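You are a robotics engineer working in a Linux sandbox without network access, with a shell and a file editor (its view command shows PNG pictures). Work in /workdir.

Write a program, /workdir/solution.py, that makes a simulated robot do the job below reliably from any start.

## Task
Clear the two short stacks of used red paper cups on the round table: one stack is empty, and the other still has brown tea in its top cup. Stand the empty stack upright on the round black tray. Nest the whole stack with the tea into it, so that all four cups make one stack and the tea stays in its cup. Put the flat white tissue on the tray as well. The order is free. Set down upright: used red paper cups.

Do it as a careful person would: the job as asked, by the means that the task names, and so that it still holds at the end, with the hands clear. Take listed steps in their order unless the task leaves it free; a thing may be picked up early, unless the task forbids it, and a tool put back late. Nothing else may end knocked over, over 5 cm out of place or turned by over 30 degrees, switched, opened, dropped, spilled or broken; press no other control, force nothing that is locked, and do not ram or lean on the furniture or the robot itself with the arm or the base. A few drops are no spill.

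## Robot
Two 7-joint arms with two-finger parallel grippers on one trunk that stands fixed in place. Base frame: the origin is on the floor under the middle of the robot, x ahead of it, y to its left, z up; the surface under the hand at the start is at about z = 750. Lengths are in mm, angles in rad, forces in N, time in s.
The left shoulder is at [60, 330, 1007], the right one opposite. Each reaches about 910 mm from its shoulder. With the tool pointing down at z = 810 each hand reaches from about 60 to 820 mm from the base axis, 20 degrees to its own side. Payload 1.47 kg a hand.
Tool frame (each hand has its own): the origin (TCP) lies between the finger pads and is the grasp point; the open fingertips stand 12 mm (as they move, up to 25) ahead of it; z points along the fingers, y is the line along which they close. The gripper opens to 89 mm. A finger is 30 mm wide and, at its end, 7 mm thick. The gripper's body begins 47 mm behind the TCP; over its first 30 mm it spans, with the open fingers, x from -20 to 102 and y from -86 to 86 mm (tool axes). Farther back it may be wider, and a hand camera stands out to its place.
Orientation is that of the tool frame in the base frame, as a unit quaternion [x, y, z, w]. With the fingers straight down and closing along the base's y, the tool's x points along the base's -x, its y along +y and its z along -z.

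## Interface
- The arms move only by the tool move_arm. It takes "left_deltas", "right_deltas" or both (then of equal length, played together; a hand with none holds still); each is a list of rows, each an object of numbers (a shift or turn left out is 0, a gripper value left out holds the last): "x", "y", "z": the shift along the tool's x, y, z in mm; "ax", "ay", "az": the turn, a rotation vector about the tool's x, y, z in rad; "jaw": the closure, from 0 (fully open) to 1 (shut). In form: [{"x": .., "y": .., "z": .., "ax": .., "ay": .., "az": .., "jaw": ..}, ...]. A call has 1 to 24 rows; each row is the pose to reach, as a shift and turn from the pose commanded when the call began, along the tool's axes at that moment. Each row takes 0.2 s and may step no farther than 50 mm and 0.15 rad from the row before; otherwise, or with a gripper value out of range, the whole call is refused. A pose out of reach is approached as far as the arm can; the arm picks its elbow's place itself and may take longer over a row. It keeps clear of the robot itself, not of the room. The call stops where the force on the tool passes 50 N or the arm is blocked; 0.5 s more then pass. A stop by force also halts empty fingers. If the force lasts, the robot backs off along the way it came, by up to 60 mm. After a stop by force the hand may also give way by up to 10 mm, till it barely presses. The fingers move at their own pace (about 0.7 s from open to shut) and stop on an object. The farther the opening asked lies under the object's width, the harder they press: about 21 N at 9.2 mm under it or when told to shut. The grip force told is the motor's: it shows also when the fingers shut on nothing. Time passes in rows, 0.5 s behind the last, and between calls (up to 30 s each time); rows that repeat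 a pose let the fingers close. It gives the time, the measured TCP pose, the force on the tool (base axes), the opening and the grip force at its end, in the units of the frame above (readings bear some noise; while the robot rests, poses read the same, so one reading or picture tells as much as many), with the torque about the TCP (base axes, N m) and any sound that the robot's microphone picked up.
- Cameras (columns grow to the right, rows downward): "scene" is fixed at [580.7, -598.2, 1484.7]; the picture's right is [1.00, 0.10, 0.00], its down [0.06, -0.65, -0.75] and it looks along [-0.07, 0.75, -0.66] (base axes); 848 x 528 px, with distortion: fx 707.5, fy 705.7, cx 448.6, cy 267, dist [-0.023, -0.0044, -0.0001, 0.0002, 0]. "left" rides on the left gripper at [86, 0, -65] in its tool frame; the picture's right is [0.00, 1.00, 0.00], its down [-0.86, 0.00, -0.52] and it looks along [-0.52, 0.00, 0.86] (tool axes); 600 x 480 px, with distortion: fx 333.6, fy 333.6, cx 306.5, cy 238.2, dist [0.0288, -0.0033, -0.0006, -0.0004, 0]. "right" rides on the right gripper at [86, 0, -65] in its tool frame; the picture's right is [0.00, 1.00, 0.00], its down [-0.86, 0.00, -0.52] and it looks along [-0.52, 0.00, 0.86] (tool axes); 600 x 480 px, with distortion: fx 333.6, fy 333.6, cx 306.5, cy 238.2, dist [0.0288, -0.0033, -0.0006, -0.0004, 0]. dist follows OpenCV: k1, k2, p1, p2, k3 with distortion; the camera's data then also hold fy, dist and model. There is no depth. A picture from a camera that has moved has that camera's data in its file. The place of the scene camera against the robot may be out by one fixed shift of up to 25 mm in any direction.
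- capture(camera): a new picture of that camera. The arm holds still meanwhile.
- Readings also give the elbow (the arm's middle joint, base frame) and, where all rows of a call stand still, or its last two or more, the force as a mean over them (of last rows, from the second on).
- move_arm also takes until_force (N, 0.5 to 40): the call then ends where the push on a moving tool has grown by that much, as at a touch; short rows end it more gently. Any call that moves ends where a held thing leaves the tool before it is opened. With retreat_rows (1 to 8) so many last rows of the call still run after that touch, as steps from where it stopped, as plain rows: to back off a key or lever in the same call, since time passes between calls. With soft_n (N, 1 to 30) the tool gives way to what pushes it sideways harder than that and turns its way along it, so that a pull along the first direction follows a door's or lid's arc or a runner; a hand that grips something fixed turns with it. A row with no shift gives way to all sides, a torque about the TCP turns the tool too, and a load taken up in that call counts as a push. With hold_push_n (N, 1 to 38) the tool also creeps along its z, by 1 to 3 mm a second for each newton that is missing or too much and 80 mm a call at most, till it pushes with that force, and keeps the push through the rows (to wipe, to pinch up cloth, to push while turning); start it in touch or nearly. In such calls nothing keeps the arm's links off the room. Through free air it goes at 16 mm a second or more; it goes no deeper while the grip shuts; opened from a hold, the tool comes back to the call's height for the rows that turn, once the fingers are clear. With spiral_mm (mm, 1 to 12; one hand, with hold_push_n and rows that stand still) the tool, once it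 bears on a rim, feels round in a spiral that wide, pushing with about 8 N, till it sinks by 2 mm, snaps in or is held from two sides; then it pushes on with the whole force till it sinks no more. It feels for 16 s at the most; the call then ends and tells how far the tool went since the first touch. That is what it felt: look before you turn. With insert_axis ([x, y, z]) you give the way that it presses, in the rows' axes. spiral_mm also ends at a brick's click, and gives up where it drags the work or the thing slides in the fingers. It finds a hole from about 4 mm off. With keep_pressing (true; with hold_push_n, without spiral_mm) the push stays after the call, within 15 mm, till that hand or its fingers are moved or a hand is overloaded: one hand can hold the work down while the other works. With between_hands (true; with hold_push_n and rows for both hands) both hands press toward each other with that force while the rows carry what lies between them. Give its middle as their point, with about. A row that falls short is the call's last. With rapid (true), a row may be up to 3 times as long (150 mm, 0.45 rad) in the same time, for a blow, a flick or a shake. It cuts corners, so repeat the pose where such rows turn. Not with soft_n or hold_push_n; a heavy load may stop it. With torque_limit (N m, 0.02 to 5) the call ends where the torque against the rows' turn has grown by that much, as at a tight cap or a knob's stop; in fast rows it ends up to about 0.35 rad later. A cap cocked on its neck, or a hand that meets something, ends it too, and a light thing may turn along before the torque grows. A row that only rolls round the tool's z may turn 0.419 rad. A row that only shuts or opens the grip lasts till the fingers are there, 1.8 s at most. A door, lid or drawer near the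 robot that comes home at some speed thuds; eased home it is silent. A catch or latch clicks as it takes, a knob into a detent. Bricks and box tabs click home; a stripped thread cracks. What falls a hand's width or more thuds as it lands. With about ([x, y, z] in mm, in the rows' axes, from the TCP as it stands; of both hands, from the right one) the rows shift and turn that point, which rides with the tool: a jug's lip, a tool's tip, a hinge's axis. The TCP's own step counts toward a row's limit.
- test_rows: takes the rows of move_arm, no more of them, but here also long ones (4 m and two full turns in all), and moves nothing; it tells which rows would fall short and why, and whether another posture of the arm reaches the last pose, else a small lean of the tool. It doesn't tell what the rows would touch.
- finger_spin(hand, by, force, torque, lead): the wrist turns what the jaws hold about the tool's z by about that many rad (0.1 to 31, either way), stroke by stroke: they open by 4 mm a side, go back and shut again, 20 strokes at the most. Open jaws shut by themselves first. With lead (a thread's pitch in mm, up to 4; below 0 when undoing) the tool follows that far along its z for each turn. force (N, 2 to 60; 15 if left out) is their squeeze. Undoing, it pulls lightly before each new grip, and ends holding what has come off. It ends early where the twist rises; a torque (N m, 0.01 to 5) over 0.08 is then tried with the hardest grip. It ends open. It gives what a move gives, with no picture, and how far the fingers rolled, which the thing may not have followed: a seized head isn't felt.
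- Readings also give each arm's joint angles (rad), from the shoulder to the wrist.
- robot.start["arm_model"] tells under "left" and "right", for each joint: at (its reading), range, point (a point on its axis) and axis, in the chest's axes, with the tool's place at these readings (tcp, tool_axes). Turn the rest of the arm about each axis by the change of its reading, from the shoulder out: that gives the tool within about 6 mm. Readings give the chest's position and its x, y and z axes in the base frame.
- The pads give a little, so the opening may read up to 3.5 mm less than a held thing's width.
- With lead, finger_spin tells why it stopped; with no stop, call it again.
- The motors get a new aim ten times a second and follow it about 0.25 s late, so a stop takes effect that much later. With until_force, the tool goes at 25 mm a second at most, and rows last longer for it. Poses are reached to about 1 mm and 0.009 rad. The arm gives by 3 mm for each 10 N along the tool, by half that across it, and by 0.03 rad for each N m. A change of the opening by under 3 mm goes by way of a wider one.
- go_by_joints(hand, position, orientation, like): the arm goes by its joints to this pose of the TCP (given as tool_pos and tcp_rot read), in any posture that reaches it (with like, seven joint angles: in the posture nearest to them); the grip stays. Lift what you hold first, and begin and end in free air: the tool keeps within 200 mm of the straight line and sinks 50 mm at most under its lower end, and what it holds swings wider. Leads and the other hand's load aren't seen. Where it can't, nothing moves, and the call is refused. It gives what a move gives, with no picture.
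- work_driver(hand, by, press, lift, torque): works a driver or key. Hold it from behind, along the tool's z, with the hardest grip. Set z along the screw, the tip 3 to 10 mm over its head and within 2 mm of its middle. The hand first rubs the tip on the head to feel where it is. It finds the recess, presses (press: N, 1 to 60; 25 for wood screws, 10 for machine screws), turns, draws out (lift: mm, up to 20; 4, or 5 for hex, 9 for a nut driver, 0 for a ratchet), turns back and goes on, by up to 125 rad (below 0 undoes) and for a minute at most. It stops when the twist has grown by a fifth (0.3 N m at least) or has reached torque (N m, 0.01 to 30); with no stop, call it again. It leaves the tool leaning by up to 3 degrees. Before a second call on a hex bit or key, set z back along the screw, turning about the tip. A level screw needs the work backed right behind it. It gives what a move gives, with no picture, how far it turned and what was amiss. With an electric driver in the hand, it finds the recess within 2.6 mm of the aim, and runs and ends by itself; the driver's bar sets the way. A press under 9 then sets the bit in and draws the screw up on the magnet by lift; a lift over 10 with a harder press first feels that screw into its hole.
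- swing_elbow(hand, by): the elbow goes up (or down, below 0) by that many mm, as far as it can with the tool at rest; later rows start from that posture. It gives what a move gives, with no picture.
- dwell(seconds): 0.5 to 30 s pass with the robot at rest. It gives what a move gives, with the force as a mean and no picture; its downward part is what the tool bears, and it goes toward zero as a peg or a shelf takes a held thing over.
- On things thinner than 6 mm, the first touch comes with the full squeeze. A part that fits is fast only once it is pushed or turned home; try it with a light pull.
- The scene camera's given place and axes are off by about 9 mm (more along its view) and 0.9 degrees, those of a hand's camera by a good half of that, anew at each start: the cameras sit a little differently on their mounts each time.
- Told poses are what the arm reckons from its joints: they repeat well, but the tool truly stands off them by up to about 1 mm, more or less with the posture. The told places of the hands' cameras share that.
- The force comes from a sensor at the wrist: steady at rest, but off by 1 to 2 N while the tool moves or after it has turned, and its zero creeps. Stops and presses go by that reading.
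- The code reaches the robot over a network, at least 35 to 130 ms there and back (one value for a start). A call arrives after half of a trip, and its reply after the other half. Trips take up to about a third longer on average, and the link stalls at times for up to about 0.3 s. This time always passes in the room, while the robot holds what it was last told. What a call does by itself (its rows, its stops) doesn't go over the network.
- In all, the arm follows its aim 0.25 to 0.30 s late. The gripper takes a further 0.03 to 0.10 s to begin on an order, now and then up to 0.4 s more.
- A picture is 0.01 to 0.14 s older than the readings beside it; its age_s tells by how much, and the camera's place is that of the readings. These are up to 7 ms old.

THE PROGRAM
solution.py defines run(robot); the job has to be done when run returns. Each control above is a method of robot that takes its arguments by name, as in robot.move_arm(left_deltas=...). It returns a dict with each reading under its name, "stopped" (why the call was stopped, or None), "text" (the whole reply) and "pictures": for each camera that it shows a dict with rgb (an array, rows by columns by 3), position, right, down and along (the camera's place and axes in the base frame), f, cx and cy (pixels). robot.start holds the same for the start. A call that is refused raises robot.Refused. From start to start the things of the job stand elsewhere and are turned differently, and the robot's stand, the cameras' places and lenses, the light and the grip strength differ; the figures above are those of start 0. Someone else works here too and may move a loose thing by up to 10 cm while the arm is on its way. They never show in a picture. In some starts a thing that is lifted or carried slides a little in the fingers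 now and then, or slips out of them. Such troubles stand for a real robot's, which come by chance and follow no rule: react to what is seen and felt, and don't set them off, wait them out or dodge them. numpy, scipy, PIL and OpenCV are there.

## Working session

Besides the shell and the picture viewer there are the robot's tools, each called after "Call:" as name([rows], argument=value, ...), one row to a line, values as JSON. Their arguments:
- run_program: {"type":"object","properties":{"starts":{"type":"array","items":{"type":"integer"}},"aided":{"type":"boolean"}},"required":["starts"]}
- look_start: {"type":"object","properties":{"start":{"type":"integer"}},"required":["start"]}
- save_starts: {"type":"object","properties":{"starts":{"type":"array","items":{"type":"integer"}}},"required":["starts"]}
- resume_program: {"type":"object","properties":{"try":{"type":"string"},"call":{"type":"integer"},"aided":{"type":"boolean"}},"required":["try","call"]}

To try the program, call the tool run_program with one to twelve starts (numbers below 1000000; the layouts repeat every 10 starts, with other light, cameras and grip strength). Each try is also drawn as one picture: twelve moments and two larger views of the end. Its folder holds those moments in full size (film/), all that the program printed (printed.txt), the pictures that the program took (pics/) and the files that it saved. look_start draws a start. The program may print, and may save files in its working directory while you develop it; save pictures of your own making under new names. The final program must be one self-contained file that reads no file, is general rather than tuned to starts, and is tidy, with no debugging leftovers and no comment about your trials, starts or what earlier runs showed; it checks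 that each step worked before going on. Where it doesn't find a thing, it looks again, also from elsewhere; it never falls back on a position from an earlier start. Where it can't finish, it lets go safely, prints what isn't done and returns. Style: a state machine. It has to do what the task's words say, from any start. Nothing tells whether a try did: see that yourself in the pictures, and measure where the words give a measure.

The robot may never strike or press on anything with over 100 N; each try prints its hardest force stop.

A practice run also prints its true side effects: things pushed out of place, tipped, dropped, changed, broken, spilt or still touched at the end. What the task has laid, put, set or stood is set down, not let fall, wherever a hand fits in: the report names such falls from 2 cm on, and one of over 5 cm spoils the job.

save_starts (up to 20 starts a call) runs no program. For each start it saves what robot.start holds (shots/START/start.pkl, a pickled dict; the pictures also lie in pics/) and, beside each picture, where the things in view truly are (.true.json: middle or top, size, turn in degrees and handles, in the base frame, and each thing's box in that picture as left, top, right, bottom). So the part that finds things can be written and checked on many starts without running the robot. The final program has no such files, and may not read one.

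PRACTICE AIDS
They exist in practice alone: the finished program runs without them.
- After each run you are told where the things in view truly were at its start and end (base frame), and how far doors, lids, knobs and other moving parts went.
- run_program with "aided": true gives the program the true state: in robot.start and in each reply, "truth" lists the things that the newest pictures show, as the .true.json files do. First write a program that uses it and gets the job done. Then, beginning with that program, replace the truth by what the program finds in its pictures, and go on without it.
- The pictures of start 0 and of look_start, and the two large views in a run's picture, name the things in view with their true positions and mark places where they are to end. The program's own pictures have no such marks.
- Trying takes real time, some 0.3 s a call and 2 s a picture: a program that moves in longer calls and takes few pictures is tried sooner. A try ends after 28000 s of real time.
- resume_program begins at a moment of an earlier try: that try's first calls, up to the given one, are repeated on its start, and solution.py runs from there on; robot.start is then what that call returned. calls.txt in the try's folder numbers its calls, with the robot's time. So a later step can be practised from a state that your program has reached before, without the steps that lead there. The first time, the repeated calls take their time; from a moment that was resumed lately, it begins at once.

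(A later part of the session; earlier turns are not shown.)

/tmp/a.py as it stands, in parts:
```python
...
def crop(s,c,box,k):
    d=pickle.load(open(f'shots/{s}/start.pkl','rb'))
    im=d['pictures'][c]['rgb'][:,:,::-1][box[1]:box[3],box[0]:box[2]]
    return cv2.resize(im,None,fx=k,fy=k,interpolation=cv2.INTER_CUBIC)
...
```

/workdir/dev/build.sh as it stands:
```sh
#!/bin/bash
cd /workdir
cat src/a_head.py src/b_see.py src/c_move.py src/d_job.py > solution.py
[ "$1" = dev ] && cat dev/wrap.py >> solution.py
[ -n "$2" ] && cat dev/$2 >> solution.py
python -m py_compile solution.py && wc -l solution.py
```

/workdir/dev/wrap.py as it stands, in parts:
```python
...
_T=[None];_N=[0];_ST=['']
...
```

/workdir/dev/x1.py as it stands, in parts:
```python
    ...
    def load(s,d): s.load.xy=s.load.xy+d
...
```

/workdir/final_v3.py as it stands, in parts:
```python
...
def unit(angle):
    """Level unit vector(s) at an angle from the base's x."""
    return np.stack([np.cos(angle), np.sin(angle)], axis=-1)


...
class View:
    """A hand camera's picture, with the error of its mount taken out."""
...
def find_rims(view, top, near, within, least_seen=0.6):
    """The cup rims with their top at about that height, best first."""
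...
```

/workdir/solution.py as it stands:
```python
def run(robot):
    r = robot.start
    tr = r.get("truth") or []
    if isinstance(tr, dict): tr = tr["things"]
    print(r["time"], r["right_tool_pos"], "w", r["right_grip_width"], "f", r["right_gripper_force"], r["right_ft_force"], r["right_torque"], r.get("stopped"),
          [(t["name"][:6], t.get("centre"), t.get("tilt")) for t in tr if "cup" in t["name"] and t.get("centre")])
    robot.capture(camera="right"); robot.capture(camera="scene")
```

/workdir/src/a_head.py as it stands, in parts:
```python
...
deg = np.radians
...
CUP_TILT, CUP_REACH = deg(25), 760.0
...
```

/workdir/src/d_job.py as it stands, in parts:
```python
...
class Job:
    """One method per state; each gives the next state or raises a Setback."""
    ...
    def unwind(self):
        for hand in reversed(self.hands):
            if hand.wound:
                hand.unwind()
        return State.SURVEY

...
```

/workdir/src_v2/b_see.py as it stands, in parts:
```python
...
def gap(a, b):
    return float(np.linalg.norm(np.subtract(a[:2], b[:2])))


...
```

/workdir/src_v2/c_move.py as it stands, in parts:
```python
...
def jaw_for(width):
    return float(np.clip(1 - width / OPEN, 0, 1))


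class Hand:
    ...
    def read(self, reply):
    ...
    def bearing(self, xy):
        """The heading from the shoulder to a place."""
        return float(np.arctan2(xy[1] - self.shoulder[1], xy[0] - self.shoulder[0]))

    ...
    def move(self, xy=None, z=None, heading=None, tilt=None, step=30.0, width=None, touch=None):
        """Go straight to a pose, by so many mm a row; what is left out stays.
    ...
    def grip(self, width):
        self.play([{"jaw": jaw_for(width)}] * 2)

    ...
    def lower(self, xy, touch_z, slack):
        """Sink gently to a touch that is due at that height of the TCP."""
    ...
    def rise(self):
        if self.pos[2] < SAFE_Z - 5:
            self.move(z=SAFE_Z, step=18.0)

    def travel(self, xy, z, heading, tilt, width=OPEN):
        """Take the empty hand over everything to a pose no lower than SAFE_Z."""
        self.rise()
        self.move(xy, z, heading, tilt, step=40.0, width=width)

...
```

Call:
resume_program(try="036_start10432", call=72, aided=true)

```text
start 10432: the program ran to its end; ended at 137 s after 2 calls; force stops 0; side effects: spilled 5 ml or g; something was spilt; picture: runs/039_start10432/film.png
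truly, at the start (base frame, mm): used paper cup middle [420.0, -46.0, 804.0], turned 15.0 degrees; round tray middle [735.0, 112.0, 762.0], turned -167.0 degrees; used paper cup middle [413.0, 52.0, 804.0], turned 120.0 degrees; cup a top [420.0, -46.0, 764.0], turned -90.0 degrees; used tissue middle [365.0, 246.0, 750.0], its own corners [[270.0, 341.0, 750.0], [270.0, 151.0, 750.0], [460.0, 151.0, 750.0], [460.0, 341.0, 750.0]], 100% lying open; lipstick-stained paper cup middle [420.0, -46.0, 811.0], turned -90.0 degrees; paper cup of cold tea middle [413.0, 52.0, 811.0], turned -90.0 degrees
truly, at the end (base frame, mm): used paper cup middle [726.0, 82.0, 812.0], turned -42.0 degrees; round tray middle [735.0, 112.0, 762.0], turned -167.0 degrees; used paper cup middle [726.0, 82.0, 827.0], turned 115.0 degrees; cup a top [726.0, 82.0, 773.0], turned -145.0 degrees; used tissue middle [759.0, 122.0, 767.0], its own corners [[691.0, 190.0, 766.0], [723.0, 41.0, 759.0], [831.0, 167.0, 754.0], [815.0, 63.0, 758.0]], 42% lying open; paper cup of cold tea middle [726.0, 82.0, 834.0], turned -95.0 degrees; lipstick-stained paper cup middle [726.0, 82.0, 819.0], turned -145.0 degrees
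136.3 [646.7, 58.0, 893.1] w 80.8 f 0.1 [0.1, -0.3, 0.0] [0.03, 0.01, 0.02] None [('used p', [694.0, 88.0, 821.0], 7), ('used p', [694.0, 90.0, 836.0], 7), ('paper ', [694.0, 91.0, 843.0], 7), ('lipsti', [694.0, 89.0, 829.0], 7)]
```

```bash
cd /workdir && ls runs/038_start10432/pics runs/039_start10432/pics && python -c "
from PIL import Image
import glob
W=Image.new('RGB',(1200,960))
for r,d in enumerate(['038','039']):
    f=sorted(glob.glob('runs/%s_start10432/pics/*right.png'%d))[-1]
    W.paste(Image.open(f).convert('RGB'),(0,r*480))
    f=sorted(glob.glob('runs/%s_start10432/pics/*scene.png'%d))[-1]
    im=Image.open(f).convert('RGB'); w,h=im.size
    W.paste(im.crop((int(.55*w),int(.36*h),int(.55*w)+int(.25*w),int(.36*h)+int(.2*w))).resize((600,480),Image.LANCZOS),(600,r*480))
W.save('pics/s10432b.png')
"
```

```text
runs/038_start10432/pics:
092_right.json
092_right.png
093_scene.json
093_scene.png

runs/039_start10432/pics:
094_right.json
094_right.png
095_scene.json
095_scene.png
```

View /workdir/pics/s10432b.png

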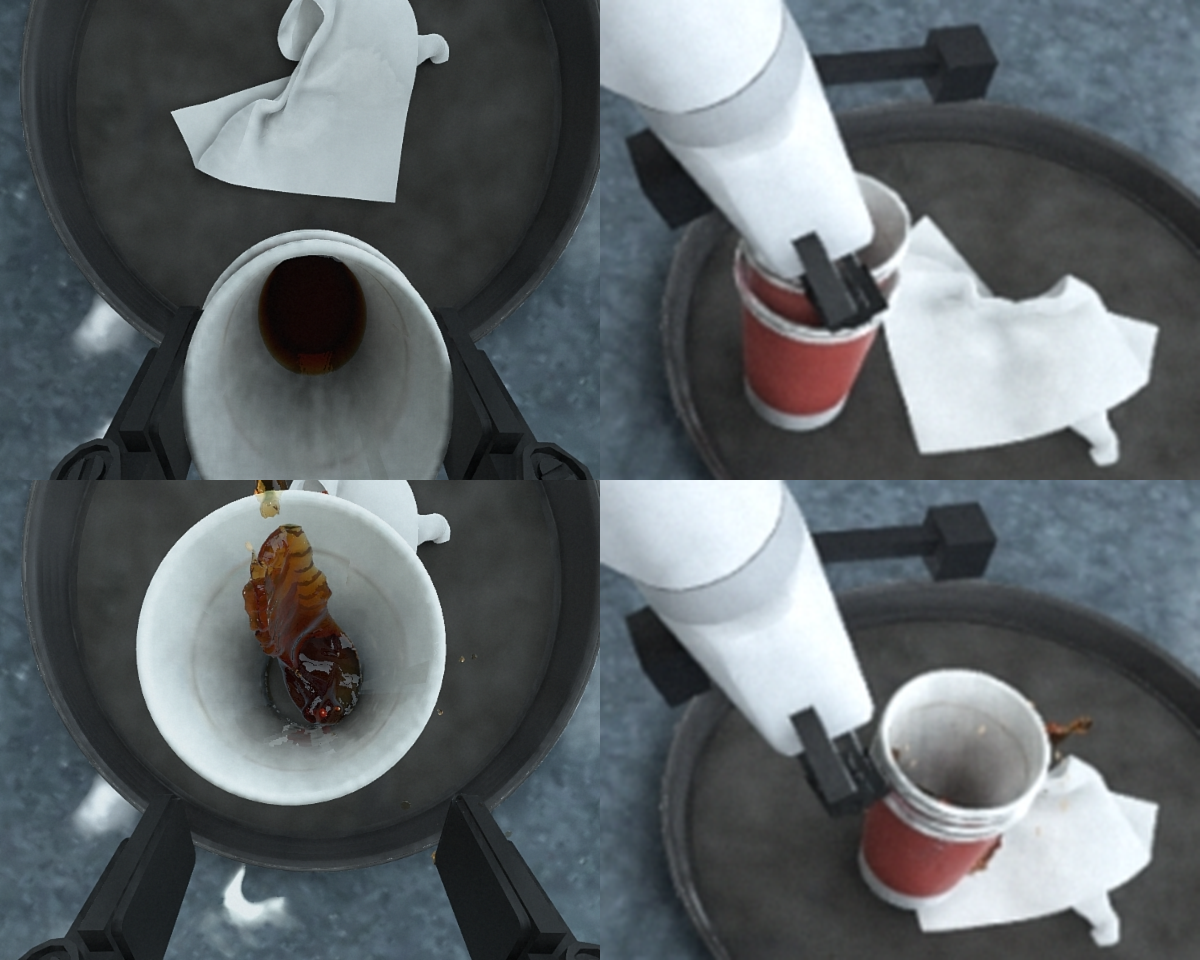

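```bash
cd /workdir && cat > dev/rel.py <<'EOF'
def show(tag, r):
    tr = r.get("truth") or []
    if isinstance(tr, dict): tr = tr["things"]
    print(tag, r["time"], "z", r["right_tool_pos"][2], "w", r["right_grip_width"], "f", r["right_gripper_force"], r["right_ft_force"], (r.get("stopped") or "")[:40],
          " ".join("%s%s/%s" % (t["name"][:3], [int(v) for v in t["centre"]], t.get("tilt")) for t in tr if t["name"][:3] in ("pap", "lip")), "SOUND" if "sound" in r.get("text", "") else "")
def jaw(robot, w, n=1):
    show(w, robot.move_arm(right_deltas=[{"jaw": 1 - w / 89}] * n))
def wait(robot, s=0.5):
    show("wait", robot.dwell(seconds=s))
EOF
cat dev/rel.py > solution.py; cat >> solution.py <<'EOF'
def run(robot):
    wait(robot, 3); jaw(robot, 81, 2); wait(robot); wait(robot)
EOF
```

```text
(no output)
```

Call:
resume_program(try="036_start10432", call=71, aided=true)

```text
start 10432: the program ran to its end; ended at 142 s after 4 calls; force stops 0; side effects: cup used1 is still touched; picture: runs/040_start10432/film.png
truly, at the start (base frame, mm): used paper cup middle [420.0, -46.0, 804.0], turned 15.0 degrees; round tray middle [735.0, 112.0, 762.0], turned -167.0 degrees; used paper cup middle [413.0, 52.0, 804.0], turned 120.0 degrees; cup a top [420.0, -46.0, 764.0], turned -90.0 degrees; used tissue middle [365.0, 246.0, 750.0], its own corners [[270.0, 341.0, 750.0], [270.0, 151.0, 750.0], [460.0, 151.0, 750.0], [460.0, 341.0, 750.0]], 100% lying open; lipstick-stained paper cup middle [420.0, -46.0, 811.0], turned -90.0 degrees; paper cup of cold tea middle [413.0, 52.0, 811.0], turned -90.0 degrees
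truly, at the end (base frame, mm): used paper cup middle [663.0, 67.0, 808.0], turned 7.0 degrees; round tray middle [735.0, 112.0, 762.0], turned -167.0 degrees; used paper cup middle [663.0, 67.0, 822.0], turned 154.0 degrees; cup a top [663.0, 67.0, 768.0], turned -98.0 degrees; used tissue middle [758.0, 122.0, 768.0], its own corners [[690.0, 190.0, 767.0], [723.0, 39.0, 755.0], [831.0, 165.0, 754.0], [814.0, 63.0, 757.0]], 43% lying open; paper cup of cold tea middle [663.0, 67.0, 830.0], turned -56.0 degrees; lipstick-stained paper cup middle [663.0, 67.0, 815.0], turned -98.0 degrees
wait 138.7 z 892.9 w 69.6 f 11.7 [0.0, -0.1, -0.6]  pap[647, 57, 849]/1 lip[647, 58, 815]/0 
81 139.9 z 893.0 w 81.2 f 0.4 [0.0, 0.3, 0.2]  pap[662, 67, 830]/0 lip[663, 68, 815]/0 
wait 141.0 z 893.0 w 81.2 f 0.1 [-0.2, 0.2, 0.2]  pap[663, 67, 830]/0 lip[663, 67, 815]/0 
wait 142.1 z 893.0 w 81.2 f 0.0 [-0.3, 0.3, 0.2]  pap[663, 67, 830]/0 lip[663, 67, 815]/0
```

```bash
cd /workdir && cat dev/rel.py > solution.py; cat >> solution.py <<'EOF'
def run(robot):
    for w in (71, 74.5, 78, 81.5, 85, 89): jaw(robot, w)
    wait(robot)
EOF
```

```text
(no output)
```

Call:
resume_program(try="036_start10432", call=71, aided=true)

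```text
start 10432: the program ran to its end; ended at 144 s after 7 calls; force stops 0; side effects: none; picture: runs/041_start10432/film.png
truly, at the start (base frame, mm): used paper cup middle [420.0, -46.0, 804.0], turned 15.0 degrees; round tray middle [735.0, 112.0, 762.0], turned -167.0 degrees; used paper cup middle [413.0, 52.0, 804.0], turned 120.0 degrees; cup a top [420.0, -46.0, 764.0], turned -90.0 degrees; used tissue middle [365.0, 246.0, 750.0], its own corners [[270.0, 341.0, 750.0], [270.0, 151.0, 750.0], [460.0, 151.0, 750.0], [460.0, 341.0, 750.0]], 100% lying open; lipstick-stained paper cup middle [420.0, -46.0, 811.0], turned -90.0 degrees; paper cup of cold tea middle [413.0, 52.0, 811.0], turned -90.0 degrees
truly, at the end (base frame, mm): used paper cup middle [682.0, 79.0, 808.0], turned 4.0 degrees; round tray middle [735.0, 112.0, 762.0], turned -167.0 degrees; used paper cup middle [682.0, 79.0, 822.0], turned 152.0 degrees; cup a top [682.0, 79.0, 768.0], turned -103.0 degrees; used tissue middle [759.0, 122.0, 768.0], its own corners [[691.0, 191.0, 762.0], [722.0, 42.0, 754.0], [831.0, 166.0, 754.0], [814.0, 63.0, 758.0]], 42% lying open; paper cup of cold tea middle [682.0, 79.0, 829.0], turned -58.0 degrees; lipstick-stained paper cup middle [682.0, 79.0, 815.0], turned -103.0 degrees
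71 136.5 z 892.5 w 71.2 f 0.1 [0.4, -0.2, 0.0]  pap[682, 80, 830]/0 lip[682, 79, 815]/0 
74.5 137.4 z 892.6 w 74.0 f 0.0 [0.0, 0.1, 0.0]  pap[682, 79, 830]/0 lip[682, 79, 815]/0 
78 138.2 z 892.5 w 78.0 f 0.0 [0.2, -0.1, -0.2]  pap[682, 79, 829]/0 lip[682, 79, 815]/0 
81.5 139.6 z 892.5 w 81.2 f 0.1 [0.1, 0.1, 0.0]  pap[682, 79, 829]/0 lip[682, 79, 815]/0 
85 141.1 z 892.6 w 85.2 f 0.0 [0.1, 0.1, -0.1]  pap[682, 79, 829]/0 lip[682, 79, 815]/0 
89 142.5 z 892.5 w 88.8 f 0.0 [0.2, 0.0, -0.1]  pap[682, 79, 829]/0 lip[682, 79, 815]/0 
wait 143.6 z 892.5 w 88.8 f 0.1 [0.1, 0.0, -0.2]  pap[682, 79, 829]/0 lip[682, 79, 815]/0
```

```bash
cd /workdir && cat > dev/jump.py <<'EOF'
# shift of the standing stack between the survey before nesting and the one after it
import sys,json,glob,os,numpy as np
from PIL import Image
import importlib.util
from multiprocessing import Pool
sp=importlib.util.spec_from_file_location('s','/workdir/final_v3.py');S=importlib.util.module_from_spec(sp);sys.modules['s']=S;sp.loader.exec_module(S)
def one(d):
    fs=[]
    for f in sorted(glob.glob(d+'/pics/*_right.json')):
        j=json.load(open(f))
        if j['position'][2]>1150 and j['position'][0]>540 and not f.endswith('000_right.json'): fs.append((f,j))
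    if len(fs)<2: return os.path.basename(d)[9:]+':?'
    p=[]
    for (f,j),top in zip(fs[-2:],(869,883)):
        j['rgb']=np.array(Image.open(f[:-5]+'.png').convert('RGB')); v=S.View(j,np.zeros(6))
        r=[r for r in S.find_rims(v,top,v.eye,200) if r.xy[0]>560]
        if not r: return os.path.basename(d)[9:]+':none'
        p.append(r[0].xy)
    h=np.arctan2(p[0][1]+330,p[0][0]-60); e=p[1]-p[0]
    return '%s:%+.0f,%+.0f'%(os.path.basename(d)[9:],e@S.unit(h),e@S.unit(h+np.pi/2))
print('  '.join(Pool(4).map(one,sys.argv[1:])))
EOF
python dev/jump.py runs/029_* runs/034_* runs/035_* runs/036_*; echo earlier grip 74:; python dev/jump.py $(ls -d runs/*_start10[0-9] | head -20)
```

```text
500:-1,-1  501:-2,+0  502:+1,+2  503:-7,-2  504:-1,+1  505:-6,+2  506:-1,+0  507:-4,+0  508:+2,-0  509:-2,+2  510:-2,+1  511:+1,-1  512:-0,+0  513:-1,-1  514:-2,-1  515:-0,-0  516:-1,-0  517:-1,+0  518:+1,-1  519:-0,+1  520:+8,+1  521:-1,-0  522:-1,+0  523:-2,+3  600:-1,+0  611:-0,+0  622:-1,+0  633:-1,-1  644:-1,+0  655:-3,+1  666:-1,+0  677:+38,-2  688:-0,-1  699:+0,+0  710:+0,+1  721:-0,+0  10432:none  107201:+0,+1  218642:-1,+1  23873:-0,+1  329083:-2,-0  35214:-1,+0  47655:+3,-1  58096:+2,-1  61537:-3,-1  72978:+1,-0  84319:-1,-1  95760:+1,-2
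earlier grip 74:
100:-1,-0  101:-0,-1  102:?  103:-2,-0  104:+0,+0  105:-2,-0  106:-1,-0  107:-0,+0  108:-0,+0  109:+1,+0  102:?  102:-1,-0
```

```bash
cd /workdir && tail -n 14 runs/035_start677/calls.txt | tr '\n' ';'; cat dev/rel.py > solution.py; cat >> solution.py <<'EOF'
def run(robot):
    jaw(robot, 74, 2); robot.capture(camera="right"); wait(robot); jaw(robot, 81, 2); jaw(robot, 89, 2)
EOF
```

```text
69 123.8 s capture;70 125.9 s move_arm;71 130.3 s move_arm;72 132.5 s move_arm;73 133.7 s move_arm;74 135.0 s move_arm;75 136.4 s move_arm;76 139.2 s move_arm;77 139.3 s capture;78 142.8 s move_arm;79 142.9 s capture;80 145.1 s move_arm;81 145.2 s capture;82 148.9 s move_arm;
```

Call:
resume_program(try="036_start10432", call=71, aided=true)

```text
start 10432: the program ran to its end; ended at 140 s after 5 calls; force stops 0; side effects: none; picture: runs/042_start10432/film.png
truly, at the start (base frame, mm): used paper cup middle [420.0, -46.0, 804.0], turned 15.0 degrees; round tray middle [735.0, 112.0, 762.0], turned -167.0 degrees; used paper cup middle [413.0, 52.0, 804.0], turned 120.0 degrees; cup a top [420.0, -46.0, 764.0], turned -90.0 degrees; used tissue middle [365.0, 246.0, 750.0], its own corners [[270.0, 341.0, 750.0], [270.0, 151.0, 750.0], [460.0, 151.0, 750.0], [460.0, 341.0, 750.0]], 100% lying open; lipstick-stained paper cup middle [420.0, -46.0, 811.0], turned -90.0 degrees; paper cup of cold tea middle [413.0, 52.0, 811.0], turned -90.0 degrees
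truly, at the end (base frame, mm): used paper cup middle [662.0, 68.0, 808.0], turned -33.0 degrees; round tray middle [735.0, 112.0, 762.0], turned -167.0 degrees; used paper cup middle [662.0, 68.0, 822.0], turned 115.0 degrees; cup a top [662.0, 68.0, 768.0], turned -138.0 degrees; used tissue middle [758.0, 122.0, 768.0], its own corners [[690.0, 190.0, 767.0], [723.0, 39.0, 755.0], [831.0, 165.0, 754.0], [814.0, 63.0, 757.0]], 43% lying open; paper cup of cold tea middle [662.0, 67.0, 829.0], turned -96.0 degrees; lipstick-stained paper cup middle [662.0, 68.0, 815.0], turned -138.0 degrees
74 136.3 z 892.5 w 76.0 f 8.8 [-0.3, 0.6, 0.0]  pap[660, 66, 835]/5 lip[661, 69, 818]/5 
wait 137.6 z 893.3 w 75.2 f 3.2 [0.2, -0.1, 0.2]  pap[661, 65, 832]/2 lip[661, 67, 816]/2 
81 138.8 z 892.2 w 81.2 f 0.2 [0.1, -0.1, -0.1]  pap[662, 67, 829]/0 lip[662, 68, 815]/0 
89 140.1 z 893.5 w 88.8 f 0.0 [0.1, 0.1, -0.2]  pap[662, 67, 829]/0 lip[662, 68, 815]/0
```

```bash
cd /workdir && cat >> dev/rel.py <<'EOF'
import numpy as np
def ramp(robot, a, b, n):
    show("ramp%s" % b, robot.move_arm(right_deltas=[{"jaw": float(1 - w / 89)} for w in np.linspace(a, b, n + 1)[1:]]))
EOF
cat dev/rel.py > solution.py; cat >> solution.py <<'EOF'
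def run(robot):
    ramp(robot, 66, 72, 12); ramp(robot, 72, 76, 8); ramp(robot, 76, 81, 10); jaw(robot, 89, 2)
EOF
```

```text
(no output)
```

Call:
resume_program(try="036_start10432", call=71, aided=true)

```text
start 10432: the program ran to its end; ended at 146 s after 4 calls; force stops 0; side effects: none; picture: runs/043_start10432/film.png
truly, at the start (base frame, mm): used paper cup middle [420.0, -46.0, 804.0], turned 15.0 degrees; round tray middle [735.0, 112.0, 762.0], turned -167.0 degrees; used paper cup middle [413.0, 52.0, 804.0], turned 120.0 degrees; cup a top [420.0, -46.0, 764.0], turned -90.0 degrees; used tissue middle [365.0, 246.0, 750.0], its own corners [[270.0, 341.0, 750.0], [270.0, 151.0, 750.0], [460.0, 151.0, 750.0], [460.0, 341.0, 750.0]], 100% lying open; lipstick-stained paper cup middle [420.0, -46.0, 811.0], turned -90.0 degrees; paper cup of cold tea middle [413.0, 52.0, 811.0], turned -90.0 degrees
truly, at the end (base frame, mm): used paper cup middle [647.0, 57.0, 808.0], turned -42.0 degrees; round tray middle [735.0, 112.0, 762.0], turned -167.0 degrees; used paper cup middle [647.0, 58.0, 822.0], turned 106.0 degrees; cup a top [647.0, 57.0, 768.0], turned -148.0 degrees; used tissue middle [758.0, 122.0, 768.0], its own corners [[690.0, 190.0, 767.0], [723.0, 39.0, 755.0], [831.0, 165.0, 754.0], [814.0, 63.0, 757.0]], 43% lying open; paper cup of cold tea middle [647.0, 58.0, 829.0], turned -105.0 degrees; lipstick-stained paper cup middle [647.0, 57.0, 815.0], turned -148.0 degrees
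ramp72 138.7 z 894.5 w 76.0 f 19.8 [-0.5, -0.2, 2.8]  pap[647, 57, 830]/0 lip[647, 57, 815]/0 
ramp76 141.0 z 894.0 w 77.2 f 5.4 [-0.6, 0.2, 2.3]  pap[647, 57, 831]/0 lip[647, 57, 815]/0 
ramp81 144.2 z 893.0 w 81.2 f 1.8 [-0.1, -0.1, 0.2]  pap[647, 58, 829]/0 lip[647, 57, 815]/0 
89 145.9 z 893.0 w 88.8 f 0.0 [0.1, -0.2, -0.2]  pap[647, 58, 829]/0 lip[647, 57, 815]/0
```

```bash
cd /workdir && cat dev/rel.py > solution.py; cat >> solution.py <<'EOF'
from scipy.spatial.transform import Rotation
L=[None]
def play(robot, rows):
    r=robot.move_arm(right_deltas=rows); L[0]=r; return r
def goz(robot, z):
    r=L[0]; A=Rotation.from_quat(r["right_tcp_rot"]).as_matrix()
    d=(np.array([*XY,z])-r["right_tool_pos"])@A
    return play(robot,[dict(zip("xyz",map(float,d*k))) for k in (.5,1)])
def tea(r):
    tr=r["truth"]; tr=tr["things"] if isinstance(tr,dict) else tr
    return [t["centre"] for t in tr if t["name"].startswith("paper")]
def J(ws): return [{"jaw": float(1-w/89)} for w in ws]
def run(robot):
    global XY
    L[0]=robot.start; XY=robot.start["right_tool_pos"][:2]; z0=robot.start["right_tool_pos"][2]
    for seq in ([[72,72]],[[73,73]],[[74,74]],[[75,75]],[[76,76]],[[77,77]],[[70,70],[73.5,73.5],[77,77]],[[69.5,73,76.5]],[list(np.arange(67,76))],[[73,73.5,74,74.5,75,75.5,76]],[[73,73],[76.2,76.2]]):
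        r=goz(robot,z0+9); out="%s | %s z%s"%([[float(v) for v in s] for s in seq],r["right_grip_width"],tea(r)[0][2]); 
        for ws in seq:
            t=r["time"]; r=play(robot,J(ws)); out+=" -> %.1fs w%s f%s z%s"%(r["time"]-t,r["right_grip_width"],r["right_gripper_force"],tea(r)[0][2])
        print(out)
        play(robot,J([89,89])); c=tea(L[0])[0]; XY=c[:2]; goz(robot,z0+1); play(robot,J([66,66]))
EOF
```

```text
(no output)
```

Call:
resume_program(try="036_start10432", call=63, aided=true)

```text
start 10432: the program ran to its end; ended at 202 s after 58 calls; force stops 0; side effects: cup l is still touched; cup used1 is still touched; picture: runs/044_start10432/film.png
truly, at the start (base frame, mm): used paper cup middle [420.0, -46.0, 804.0], turned 15.0 degrees; round tray middle [735.0, 112.0, 762.0], turned -167.0 degrees; used paper cup middle [413.0, 52.0, 804.0], turned 120.0 degrees; cup a top [420.0, -46.0, 764.0], turned -90.0 degrees; used tissue middle [365.0, 246.0, 750.0], its own corners [[270.0, 341.0, 750.0], [270.0, 151.0, 750.0], [460.0, 151.0, 750.0], [460.0, 341.0, 750.0]], 100% lying open; lipstick-stained paper cup middle [420.0, -46.0, 811.0], turned -90.0 degrees; paper cup of cold tea middle [413.0, 52.0, 811.0], turned -90.0 degrees
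truly, at the end (base frame, mm): used paper cup middle [649.0, 59.0, 808.0], turned -41.0 degrees; round tray middle [735.0, 112.0, 762.0], turned -167.0 degrees; used paper cup middle [415.0, 49.0, 804.0], turned 115.0 degrees; used tissue middle [758.0, 122.0, 768.0], its own corners [[690.0, 190.0, 767.0], [723.0, 39.0, 755.0], [831.0, 165.0, 754.0], [814.0, 63.0, 757.0]], 43% lying open; paper cup of cold tea middle [415.0, 49.0, 811.0], turned -96.0 degrees; lipstick-stained paper cup middle [649.0, 59.0, 815.0], turned -146.0 degrees
[[72.0, 72.0]] | 69.6 z817.0 -> 1.0s w74.4 f8.3 z811.0
[[73.0, 73.0]] | 69.6 z813.0 -> 1.1s w75.2 f8.5 z811.0
[[74.0, 74.0]] | 69.6 z813.0 -> 1.8s w75.2 f4.0 z811.0
[[75.0, 75.0]] | 69.6 z812.0 -> 2.3s w76.0 f3.3 z811.0
[[76.0, 76.0]] | 69.6 z812.0 -> 1.6s w76.8 f3.8 z811.0
[[77.0, 77.0]] | 69.6 z811.0 -> 1.3s w78.0 f1.8 z811.0
[[70.0, 70.0], [73.5, 73.5], [77.0, 77.0]] | 69.6 z813.0 -> 1.6s w72.8 f10.7 z811.0 -> 2.0s w75.2 f7.2 z811.0 -> 1.1s w78.4 f6.8 z811.0
[[69.5, 73.0, 76.5]] | 69.2 z816.0 -> 2.0s w78.0 f5.6 z811.0
[[67.0, 68.0, 69.0, 70.0, 71.0, 72.0, 73.0, 74.0, 75.0]] | 69.2 z812.0 -> 3.8s w76.4 f5.0 z811.0
[[73.0, 73.5, 74.0, 74.5, 75.0, 75.5, 76.0]] | 69.2 z815.0 -> 2.7s w76.8 f4.7 z811.0
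[[73.0, 73.0], [76.2, 76.2]] | 68.8 z815.0 -> 1.8s w74.0 f5.4 z812.0 -> 1.7s w77.2 f4.6 z811.0
```

```bash
cd /workdir && cat dev/rel.py > solution.py; cat >> solution.py <<'EOF'
def run(robot):
    jaw(robot, 89, 2); wait(robot)
EOF
```

```text
(no output)
```

Call:
resume_program(try="036_start10432", call=71, aided=true)

```text
start 10432: the program ran to its end; ended at 137 s after 2 calls; force stops 0; side effects: cup r tipped; cup a tipped; cup used1 tipped; spilled 65 ml or g; something was spilt; picture: runs/045_start10432/film.png
truly, at the start (base frame, mm): used paper cup middle [420.0, -46.0, 804.0], turned 15.0 degrees; round tray middle [735.0, 112.0, 762.0], turned -167.0 degrees; used paper cup middle [413.0, 52.0, 804.0], turned 120.0 degrees; cup a top [420.0, -46.0, 764.0], turned -90.0 degrees; used tissue middle [365.0, 246.0, 750.0], its own corners [[270.0, 341.0, 750.0], [270.0, 151.0, 750.0], [460.0, 151.0, 750.0], [460.0, 341.0, 750.0]], 100% lying open; lipstick-stained paper cup middle [420.0, -46.0, 811.0], turned -90.0 degrees; paper cup of cold tea middle [413.0, 52.0, 811.0], turned -90.0 degrees
truly, at the end (base frame, mm): used paper cup middle [692.0, 85.0, 813.0], turned 38.0 degrees; round tray middle [735.0, 112.0, 762.0], turned -167.0 degrees; used paper cup middle [691.0, 86.0, 828.0], turned -172.0 degrees; cup a top [696.0, 85.0, 774.0], turned -67.0 degrees; used tissue middle [757.0, 123.0, 767.0], its own corners [[688.0, 191.0, 767.0], [718.0, 42.0, 756.0], [830.0, 166.0, 754.0], [812.0, 63.0, 756.0]], 42% lying open; paper cup of cold tea middle [690.0, 86.0, 835.0], turned -22.0 degrees; lipstick-stained paper cup middle [691.0, 86.0, 820.0], turned -67.0 degrees
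89 136.3 z 892.6 w 88.8 f 0.1 [0.1, -0.2, 0.0]  pap[675, 72, 830]/2 lip[676, 72, 816]/2 
wait 137.4 z 892.6 w 88.8 f 0.1 [0.0, 0.0, 0.0]  pap[686, 87, 831]/2 lip[685, 87, 816]/2
```

```bash
cd /workdir && cat dev/rel.py > solution.py; cat >> solution.py <<'EOF'
def run(robot):
    show("up", robot.move_arm(right_deltas=[{"x": 3*0.4226, "z": -3*0.9063}]*2)); jaw(robot, 81, 2); jaw(robot, 89, 2)
EOF
```

```text
(no output)
```

Call:
resume_program(try="036_start10432", call=71, aided=true)

```text
start 10432: the program ran to its end; ended at 139 s after 3 calls; force stops 0; side effects: none; picture: runs/046_start10432/film.png
truly, at the start (base frame, mm): used paper cup middle [420.0, -46.0, 804.0], turned 15.0 degrees; round tray middle [735.0, 112.0, 762.0], turned -167.0 degrees; used paper cup middle [413.0, 52.0, 804.0], turned 120.0 degrees; cup a top [420.0, -46.0, 764.0], turned -90.0 degrees; used tissue middle [365.0, 246.0, 750.0], its own corners [[270.0, 341.0, 750.0], [270.0, 151.0, 750.0], [460.0, 151.0, 750.0], [460.0, 341.0, 750.0]], 100% lying open; lipstick-stained paper cup middle [420.0, -46.0, 811.0], turned -90.0 degrees; paper cup of cold tea middle [413.0, 52.0, 811.0], turned -90.0 degrees
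truly, at the end (base frame, mm): used paper cup middle [640.0, 53.0, 808.0], turned -39.0 degrees; round tray middle [735.0, 112.0, 762.0], turned -167.0 degrees; used paper cup middle [639.0, 53.0, 822.0], turned 107.0 degrees; cup a top [639.0, 53.0, 768.0], turned -144.0 degrees; used tissue middle [758.0, 122.0, 768.0], its own corners [[690.0, 190.0, 767.0], [723.0, 39.0, 755.0], [831.0, 165.0, 754.0], [814.0, 63.0, 757.0]], 43% lying open; paper cup of cold tea middle [640.0, 54.0, 829.0], turned -103.0 degrees; lipstick-stained paper cup middle [639.0, 53.0, 815.0], turned -144.0 degrees
up 136.1 z 895.9 w 69.6 f 11.3 [0.0, 0.0, -1.1]  pap[647, 58, 852]/1 lip[647, 58, 815]/0 
81 137.4 z 896.0 w 81.6 f 1.5 [-0.3, 0.4, 0.1]  pap[640, 53, 830]/0 lip[640, 53, 815]/0 
89 138.7 z 896.0 w 88.8 f 0.1 [0.0, 0.1, -0.3]  pap[640, 54, 829]/0 lip[639, 53, 815]/0
```

```bash
cd /workdir && cat dev/rel.py > solution.py; cat >> solution.py <<'EOF'
def run(robot):
    show("start", robot.start)
    for w in (69.1, 72.2, 75.3, 78.4, 81.5): jaw(robot, w, 5)
    jaw(robot, 89, 2); wait(robot)
EOF
```

```text
(no output)
```

Call:
resume_program(try="036_start10432", call=71, aided=true)

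```text
start 10432: the program ran to its end; ended at 146 s after 7 calls; force stops 0; side effects: none; picture: runs/047_start10432/film.png
truly, at the start (base frame, mm): used paper cup middle [420.0, -46.0, 804.0], turned 15.0 degrees; round tray middle [735.0, 112.0, 762.0], turned -167.0 degrees; used paper cup middle [413.0, 52.0, 804.0], turned 120.0 degrees; cup a top [420.0, -46.0, 764.0], turned -90.0 degrees; used tissue middle [365.0, 246.0, 750.0], its own corners [[270.0, 341.0, 750.0], [270.0, 151.0, 750.0], [460.0, 151.0, 750.0], [460.0, 341.0, 750.0]], 100% lying open; lipstick-stained paper cup middle [420.0, -46.0, 811.0], turned -90.0 degrees; paper cup of cold tea middle [413.0, 52.0, 811.0], turned -90.0 degrees
truly, at the end (base frame, mm): used paper cup middle [680.0, 79.0, 808.0], turned 2.0 degrees; round tray middle [735.0, 112.0, 762.0], turned -167.0 degrees; used paper cup middle [680.0, 80.0, 822.0], turned 150.0 degrees; cup a top [680.0, 79.0, 768.0], turned -105.0 degrees; used tissue middle [759.0, 122.0, 768.0], its own corners [[691.0, 191.0, 762.0], [721.0, 42.0, 754.0], [831.0, 166.0, 754.0], [814.0, 63.0, 758.0]], 42% lying open; paper cup of cold tea middle [680.0, 80.0, 829.0], turned -60.0 degrees; lipstick-stained paper cup middle [680.0, 79.0, 815.0], turned -105.0 degrees
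start 135.1 z 892.5 w 69.6 f 11.2 [0.2, -0.1, -0.6] stopped in row 7 (right hand): the force pap[647, 57, 848]/1 lip[647, 58, 815]/0 
69.1 136.7 z 893.0 w 69.2 f 0.8 [0.1, -0.2, 0.5]  pap[680, 80, 829]/0 lip[680, 79, 815]/0 
72.2 138.4 z 893.0 w 72.4 f 0.0 [0.1, 0.2, 0.0]  pap[680, 80, 830]/0 lip[680, 79, 815]/0 
75.3 140.1 z 893.0 w 75.2 f 0.0 [0.0, 0.0, 0.0]  pap[680, 80, 829]/0 lip[680, 79, 815]/0 
78.4 141.7 z 893.0 w 78.4 f 0.1 [-0.1, 0.1, -0.2]  pap[680, 80, 829]/0 lip[680, 79, 815]/0 
81.5 143.4 z 893.0 w 81.2 f 0.0 [0.1, 0.1, -0.2]  pap[680, 80, 829]/0 lip[680, 79, 815]/0 
89 144.7 z 893.0 w 88.8 f 0.0 [0.2, 0.1, -0.1]  pap[680, 80, 829]/0 lip[680, 79, 815]/0 
wait 145.8 z 893.0 w 88.8 f 0.1 [0.1, -0.1, -0.3]  pap[680, 80, 829]/0 lip[680, 79, 815]/0
```

Call:
resume_program(try="035_start677", call=72, aided=true)

```text
start 677: the program ran to its end; ended at 143 s after 7 calls; force stops 0; side effects: none; picture: runs/048_start677/film.png
truly, at the start (base frame, mm): used paper cup middle [420.0, -46.0, 804.0], turned 15.0 degrees; round tray middle [714.0, 111.0, 762.0], turned -70.0 degrees; used paper cup middle [413.0, 52.0, 804.0], turned 120.0 degrees; cup a top [420.0, -46.0, 764.0], turned -90.0 degrees; used tissue middle [365.0, 246.0, 750.0], its own corners [[270.0, 341.0, 750.0], [270.0, 151.0, 750.0], [460.0, 151.0, 750.0], [460.0, 341.0, 750.0]], 100% lying open; lipstick-stained paper cup middle [420.0, -46.0, 811.0], turned -90.0 degrees; paper cup of cold tea middle [413.0, 52.0, 811.0], turned -90.0 degrees
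truly, at the end (base frame, mm): used paper cup middle [651.0, 101.0, 808.0], turned -29.0 degrees; round tray middle [714.0, 111.0, 762.0], turned -70.0 degrees; used paper cup middle [650.0, 100.0, 822.0], turned 120.0 degrees; cup a top [650.0, 101.0, 768.0], turned -134.0 degrees; used tissue middle [751.0, 123.0, 764.0], its own corners [[685.0, 182.0, 754.0], [698.0, 70.0, 761.0], [861.0, 85.0, 757.0], [818.0, 174.0, 754.0]], 55% lying open; paper cup of cold tea middle [650.0, 100.0, 829.0], turned -90.0 degrees; lipstick-stained paper cup middle [650.0, 101.0, 815.0], turned -134.0 degrees
start 132.5 z 892.1 w 69.6 f 11.9 [0.1, -0.3, -0.7] stopped in row 8 (right hand): the force pap[612, 72, 848]/1 lip[613, 73, 815]/0 
69.1 134.1 z 892.4 w 69.3 f 0.0 [0.2, -0.3, 0.1]  pap[650, 100, 830]/0 lip[650, 101, 815]/0 
72.2 135.8 z 892.4 w 71.9 f 0.1 [0.0, -0.1, 0.2]  pap[650, 100, 830]/0 lip[650, 101, 815]/0 
75.3 137.4 z 892.4 w 75.1 f 0.0 [0.2, 0.0, 0.3]  pap[650, 100, 829]/0 lip[650, 101, 815]/0 
78.4 139.3 z 892.4 w 78.0 f 0.1 [0.3, 0.0, 0.1]  pap[650, 100, 829]/0 lip[650, 101, 815]/0 
81.5 140.9 z 892.4 w 81.2 f 0.1 [0.2, -0.1, 0.2]  pap[650, 100, 829]/0 lip[650, 101, 815]/0 
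89 142.1 z 892.4 w 88.7 f 0.0 [0.3, 0.0, 0.1]  pap[650, 100, 829]/0 lip[650, 101, 815]/0 
wait 143.3 z 892.4 w 88.7 f 0.1 [0.2, -0.2, 0.2]  pap[650, 100, 829]/0 lip[650, 101, 815]/0
```

```bash
cd /workdir && cat > dev/x7.py <<'EOF'
# ---- drill: nest and un-nest many times (aided), log how the pile moves on release
def _tr():
    t=_T[0]; t=t['things'] if isinstance(t,dict) else t
    g=lambda n:[o for o in t if o['name'].startswith(n)]
    return g('paper')[0],g('lips')[0],g('round tray')[0],g('used paper')
def _c(o): return np.array(o['centre'],float)
def run(robot):
    out=open('drill.txt','w')
    def say(*a): print(*a,file=out);out.flush()
    rng=np.random.default_rng(int(abs(robot.start['pictures']['scene']['position'][0])*10))
    job=Job(robot); h=job.hands[1]; job.hands[0].unwind(); h.unwind()
    tea,emp,tray,_=_tr(); home=_c(tea)[:2]; tray=_c(tray)[:2]
    def free(): h.grip(81); h.grip(89)
    def take(xy,z,hd,tilt,w):
        h.move(xy,max(z+45,h.pos[2]),hd,tilt,step=45.); h.move(xy,z+12,hd,tilt,step=30.); h.move(xy,z,hd,tilt,step=6.); h.grip(w)
    h.travel(_c(emp)[:2],960,deg(87),CUP_TILT); take(_c(emp)[:2],865-23,deg(87),CUP_TILT,66); h.move(z=890,step=12.)
    spot=tray-100*unit(h.bearing(tray)); h.move(spot,890,h.bearing(spot),CUP_TILT,step=20.); h.lower(spot,869-22,8); free(); h.rise()
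    k0=int(rng.integers(len(POL)))
    for k in range(CYCLES):
        name,w,depth,tilt,rel=POL[(k+k0)%len(POL)]; tilt=deg(tilt)
        tea,emp,_,_=_tr(); xy=_c(tea)[:2]
        take(xy,865-depth,h.bearing(xy)+rng.uniform(-.2,.2),tilt,w); h.move(z=865-depth+45,step=11.); h.move(z=869+115+27-depth,step=15.)
        b=_c(emp)[:2]; hd=h.bearing(b); off=rng.uniform(-1,1,2)*(OFF,1.2); 
        h.move(b,None,hd,tilt,step=20.)
        tea,emp,_,lows=_tr(); rim=_c(tea)[2]+54-h.pos[2]
        if _c(tea)[2]<900 or max(_c(o)[2] for o in lows)<900: say(name,'LOST',_c(tea),[_c(o) for o in lows]); break
        aim=b-(_c(tea)[:2]-h.pos[:2])+off[0]*unit(hd)+off[1]*unit(hd+np.pi/2)
        tip=15*np.sin(tilt)+18*np.cos(tilt)
        h.move(aim,869+tip+30,hd,tilt,step=15.)
        try: h.lower(aim,869+tip,14)
        except Setback as e: say(name,'lower',e)
        tea,emp,_,_=_tr(); b0,t0,a0,tl=_c(emp),_c(tea),emp.get('turn'),tea.get('tilt'); wz=(h.width,h.squeeze,h.pos[2])
        rel(h); h.move(z=960,step=18.); h.read(robot.dwell(seconds=1.0))
        tea,emp,_,_=_tr(); e=(_c(emp)-b0)[:2]
        say(name,'off %.1f %.1f rim %.0f drop %.0f tilt %s w %.1f f %.1f z %.0f | shift %.0f %.0f spin %s z %.0f tilt %s'%(*off,rim,t0[2]-829.5,tl,*wz,e@unit(hd),e@unit(hd+np.pi/2),None if a0 is None else round((emp['turn']-a0+180)%360-180),_c(tea)[2],tea.get('tilt')))
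        if tea.get('tilt',0)>10 or k==CYCLES-1: break
        for dz in (0,1.5,-1.5,3,-3):
            tea,emp,_,_=_tr(); p=_c(tea)[:2]; hd=h.bearing(p); tl=deg(10) if gap(p,h.shoulder)<740 else deg(18)
            z=_c(tea)[2]+54+15*np.sin(tl)+17*np.cos(tl)-13+dz
            take(p,z,hd,tl,70); h.move(p,z+7,step=3.5)
            tea,emp,_,lows=_tr(); zs=sorted(_c(o)[2] for o in lows)
            if _c(emp)[2]<817 and zs[-1]>824.5 and _c(tea)[2]-zs[-1]<9.5: break
            h.move(p,z,step=3.5); free()
        else: say('no unnest'); break
        h.move(p,z+125,step=15.); h.move(home,None,h.bearing(home),tl,step=25.)
        tea,emp,_,lows=_tr()
        if _c(tea)[2]-max(_c(o)[2] for o in lows)>10: say('unnest lost'); break
        zt=h.pos[2]-(_c(tea)[2]-811); h.move(home,zt+8,step=20.); h.move(home,zt+0.5,step=3.); free()
        tea,emp,_,_=_tr()
        if gap(_c(emp),spot)>30:
            b=_c(emp)[:2]; h.rise(); take(b,869-23,h.bearing(b),CUP_TILT,68); h.move(z=865,step=10.); h.move(spot,step=15.); h.lower(spot,869-22,8); free(); h.rise()
def r_std(h): h.grip(81); h.grip(89)
def r_ramp(h):
    h.play([{'jaw':jaw_for(w)} for w in np.linspace(66,72,13)[1:]]); h.grip(81); h.grip(89)
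EOF
cat > dev/x7a.py <<'EOF'
CYCLES,OFF=10,3.5
POL=[('A',66,13,25,r_std)]
EOF
cat dev/x7.py dev/x7a.py > dev/x7_.py; dev/build.sh dev x7_.py
python - <<'EOF'
import json,glob
f=glob.glob('/workdir/shots/*/pics/*scene.true.json')[0]; t=json.load(open(f)); t=t['things'] if isinstance(t,dict) else t
print([o for o in t if o['name'].startswith('lips')])
EOF
python dev/held.py runs/029_* runs/035_* runs/036_* | python -c "
import sys,re
o=[]
for l in sys.stdin:
    v=[(int(z),int(d)) for z,d in re.findall(r'z(\d+):([+-]\d+)',l)]
    e=[d for z,d in v if 880<=z<=888]; t=[d for z,d in v if 892<=z<=897 or 994<=z<=1001]; hv=[d for z,d in v if 898<=z<=904]
    o.append('%s e%s t%s'%(l.split()[0][9:],e,t))
print('; '.join(o).replace(', ',','))"
```

```text
1072 solution.py
[{'name': 'lipstick-stained paper cup', 'centre': [420.0, -46.0, 811.0], 'size': [83.0, 83.0, 108.0], 'yaw': -90.0, 'tilt': 0, 'foot_top_z': [757.0, 865.0], 'box': [371, 254, 424, 300]}]
500 e[25,18,18] t[7,7]; 501 e[25,24] t[14,14]; 502 e[29,29] t[23,24]; 503 e[25,25] t[13,13]; 504 e[21,22] t[11,11]; 505 e[24,23] t[11,12]; 506 e[25,25] t[16,16]; 507 e[19,19] t[10,10]; 508 e[13,14] t[4,4]; 509 e[22,22] t[11,11]; 510 e[18,18] t[8,7]; 511 e[13,11] t[1,1]; 600 e[25,25] t[16,16]; 611 e[29] t[20,21]; 622 e[22,21] t[10,10]; 633 e[23,23] t[13,13]; 644 e[] t[17,17]; 655 e[22,22] t[10,11]; 666 e[20,21] t[10,9]; 677 e[27,28] t[17,17]; 688 e[20,21] t[10,10]; 699 e[23,23] t[12,12]; 710 e[19,19] t[8,8]; 721 e[20,20] t[9,9]; 10432 e[26] t[16,16]; 107201 e[13,13] t[2,2]; 218642 e[29,29] t[20,20]; 23873 e[29,29] t[22,22]; 329083 e[23,23] t[13,13]; 35214 e[18,18] t[7,7]; 47655 e[17,18] t[6,6]; 58096 e[22,22] t[13,13]; 61537 e[29,29] t[21,20]; 72978 e[21,20] t[10,10]; 84319 e[14,14] t[4,5]; 95760 e[14,13] t[4,3]
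```

```bash
cd /workdir && sed -i "s/emp.get('turn')/emp.get('yaw')/; s/emp\['turn'\]/emp['yaw']/" dev/x7.py && cat dev/x7.py dev/x7a.py > dev/x7_.py; dev/build.sh dev x7_.py
```

```text
1072 solution.py
```

Call:
run_program(starts=[10432,677], aided=true)

```text
start 10432: the program crashed; ended at 8 s after 2 calls; force stops 0; side effects: none; picture: runs/049_start10432/film.png
truly, at the start (base frame, mm): used paper cup middle [420.0, -46.0, 804.0], turned 15.0 degrees; round tray middle [735.0, 112.0, 762.0], turned -167.0 degrees; used paper cup middle [413.0, 52.0, 804.0], turned 120.0 degrees; cup a top [420.0, -46.0, 764.0], turned -90.0 degrees; used tissue middle [365.0, 246.0, 750.0], its own corners [[270.0, 341.0, 750.0], [270.0, 151.0, 750.0], [460.0, 151.0, 750.0], [460.0, 341.0, 750.0]], 100% lying open; lipstick-stained paper cup middle [420.0, -46.0, 811.0], turned -90.0 degrees; paper cup of cold tea middle [413.0, 52.0, 811.0], turned -90.0 degrees
truly, at the end (base frame, mm): used paper cup middle [420.0, -46.0, 804.0], turned 15.0 degrees; round tray middle [735.0, 112.0, 762.0], turned -167.0 degrees; used paper cup middle [413.0, 52.0, 804.0], turned 120.0 degrees; cup a top [420.0, -46.0, 764.0], turned -90.0 degrees; used tissue middle [365.0, 246.0, 750.0], its own corners [[270.0, 341.0, 750.0], [270.0, 151.0, 750.0], [460.0, 151.0, 750.0], [460.0, 341.0, 750.0]], 100% lying open
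Traceback (most recent call last):
  File "solution.py", line 1028, in run
    tea,emp,tray,_=_tr(); home=_c(tea)[:2]; tray=_c(tray)[:2]
                   ~~~^^
  File "solution.py", line 1021, in _tr
    return g('paper')[0],g('lips')[0],g('round tray')[0],g('used paper')
           ~~~~~~~~~~^^^
IndexError: list index out of range

start 677: the program crashed; ended at 7 s after 2 calls; force stops 0; side effects: none; picture: runs/049_start677/film.png
truly, at the start (base frame, mm): used paper cup middle [420.0, -46.0, 804.0], turned 15.0 degrees; round tray middle [714.0, 111.0, 762.0], turned -70.0 degrees; used paper cup middle [413.0, 52.0, 804.0], turned 120.0 degrees; cup a top [420.0, -46.0, 764.0], turned -90.0 degrees; used tissue middle [365.0, 246.0, 750.0], its own corners [[270.0, 341.0, 750.0], [270.0, 151.0, 750.0], [460.0, 151.0, 750.0], [460.0, 341.0, 750.0]], 100% lying open; lipstick-stained paper cup middle [420.0, -46.0, 811.0], turned -90.0 degrees; paper cup of cold tea middle [413.0, 52.0, 811.0], turned -90.0 degrees
truly, at the end (base frame, mm): used paper cup middle [420.0, -46.0, 804.0], turned 15.0 degrees; round tray middle [714.0, 111.0, 762.0], turned -70.0 degrees; used paper cup middle [413.0, 52.0, 804.0], turned 120.0 degrees; cup a top [420.0, -46.0, 764.0], turned -90.0 degrees; used tissue middle [365.0, 246.0, 750.0], its own corners [[270.0, 341.0, 750.0], [270.0, 151.0, 750.0], [460.0, 151.0, 750.0], [460.0, 341.0, 750.0]], 100% lying open
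Traceback (most recent call last):
  File "solution.py", line 1028, in run
    tea,emp,tray,_=_tr(); home=_c(tea)[:2]; tray=_c(tray)[:2]
                   ~~~^^
  File "solution.py", line 1021, in _tr
    return g('paper')[0],g('lips')[0],g('round tray')[0],g('used paper')
           ~~~~~~~~~~^^^
IndexError: list index out of range
```

```bash
cd /workdir; cat runs/049_*/drill.txt
```

```text
(no output)
```

```bash
cd /workdir && python - <<'EOF'
p='dev/x7.py'; s=open(p).read()
old=s[s.index('def _tr():'):s.index('def _c(o)')]
new='''_K={}
def _tr():
    t=_T[0]; t=t['things'] if isinstance(t,dict) else t
    g=lambda n:[o for o in t if o['name'].startswith(n)]
    lows=g('used paper')
    if not _K: _K['e'],_K['t']=sorted(lows,key=lambda o:o['centre'][1])
    elif len(lows)==2:
        a,b=lows
        if gap(a['centre'],b['centre'])<40: _K['e'],_K['t']=sorted(lows,key=lambda o:o['centre'][2])
        else: _K['t'],_K['e']=sorted(lows,key=lambda o:o['centre'][0]) if _K.get('stood') else sorted(lows,key=lambda o:-o['centre'][1])
    if g('round tray'): _K['tray']=g('round tray')[0]
    def top(name,low):
        if g(name): return g(name)[0]
        o=dict(low); o['centre']=[*low['centre'][:2],low['centre'][2]+7]; return o
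    emp=dict(top('lips',_K['e'])); emp['yaw']=_K['e'].get('yaw')
    return top('paper',_K['t']),emp,_K['tray'],[_K['e'],_K['t']]
'''
s=s.replace(old,new).replace("    k0=int(","    _K['stood']=True\n    k0=int(")
s=s.replace("job.hands[0].unwind(); h.unwind()","job.hands[0].unwind(); job.hands[0].move((560,330),1130,deg(-60),deg(35)); h.unwind()")
open(p,'w').write(s)
EOF
cat dev/x7.py dev/x7a.py > dev/x7_.py; dev/build.sh dev x7_.py
```

```text
1085 solution.py
```

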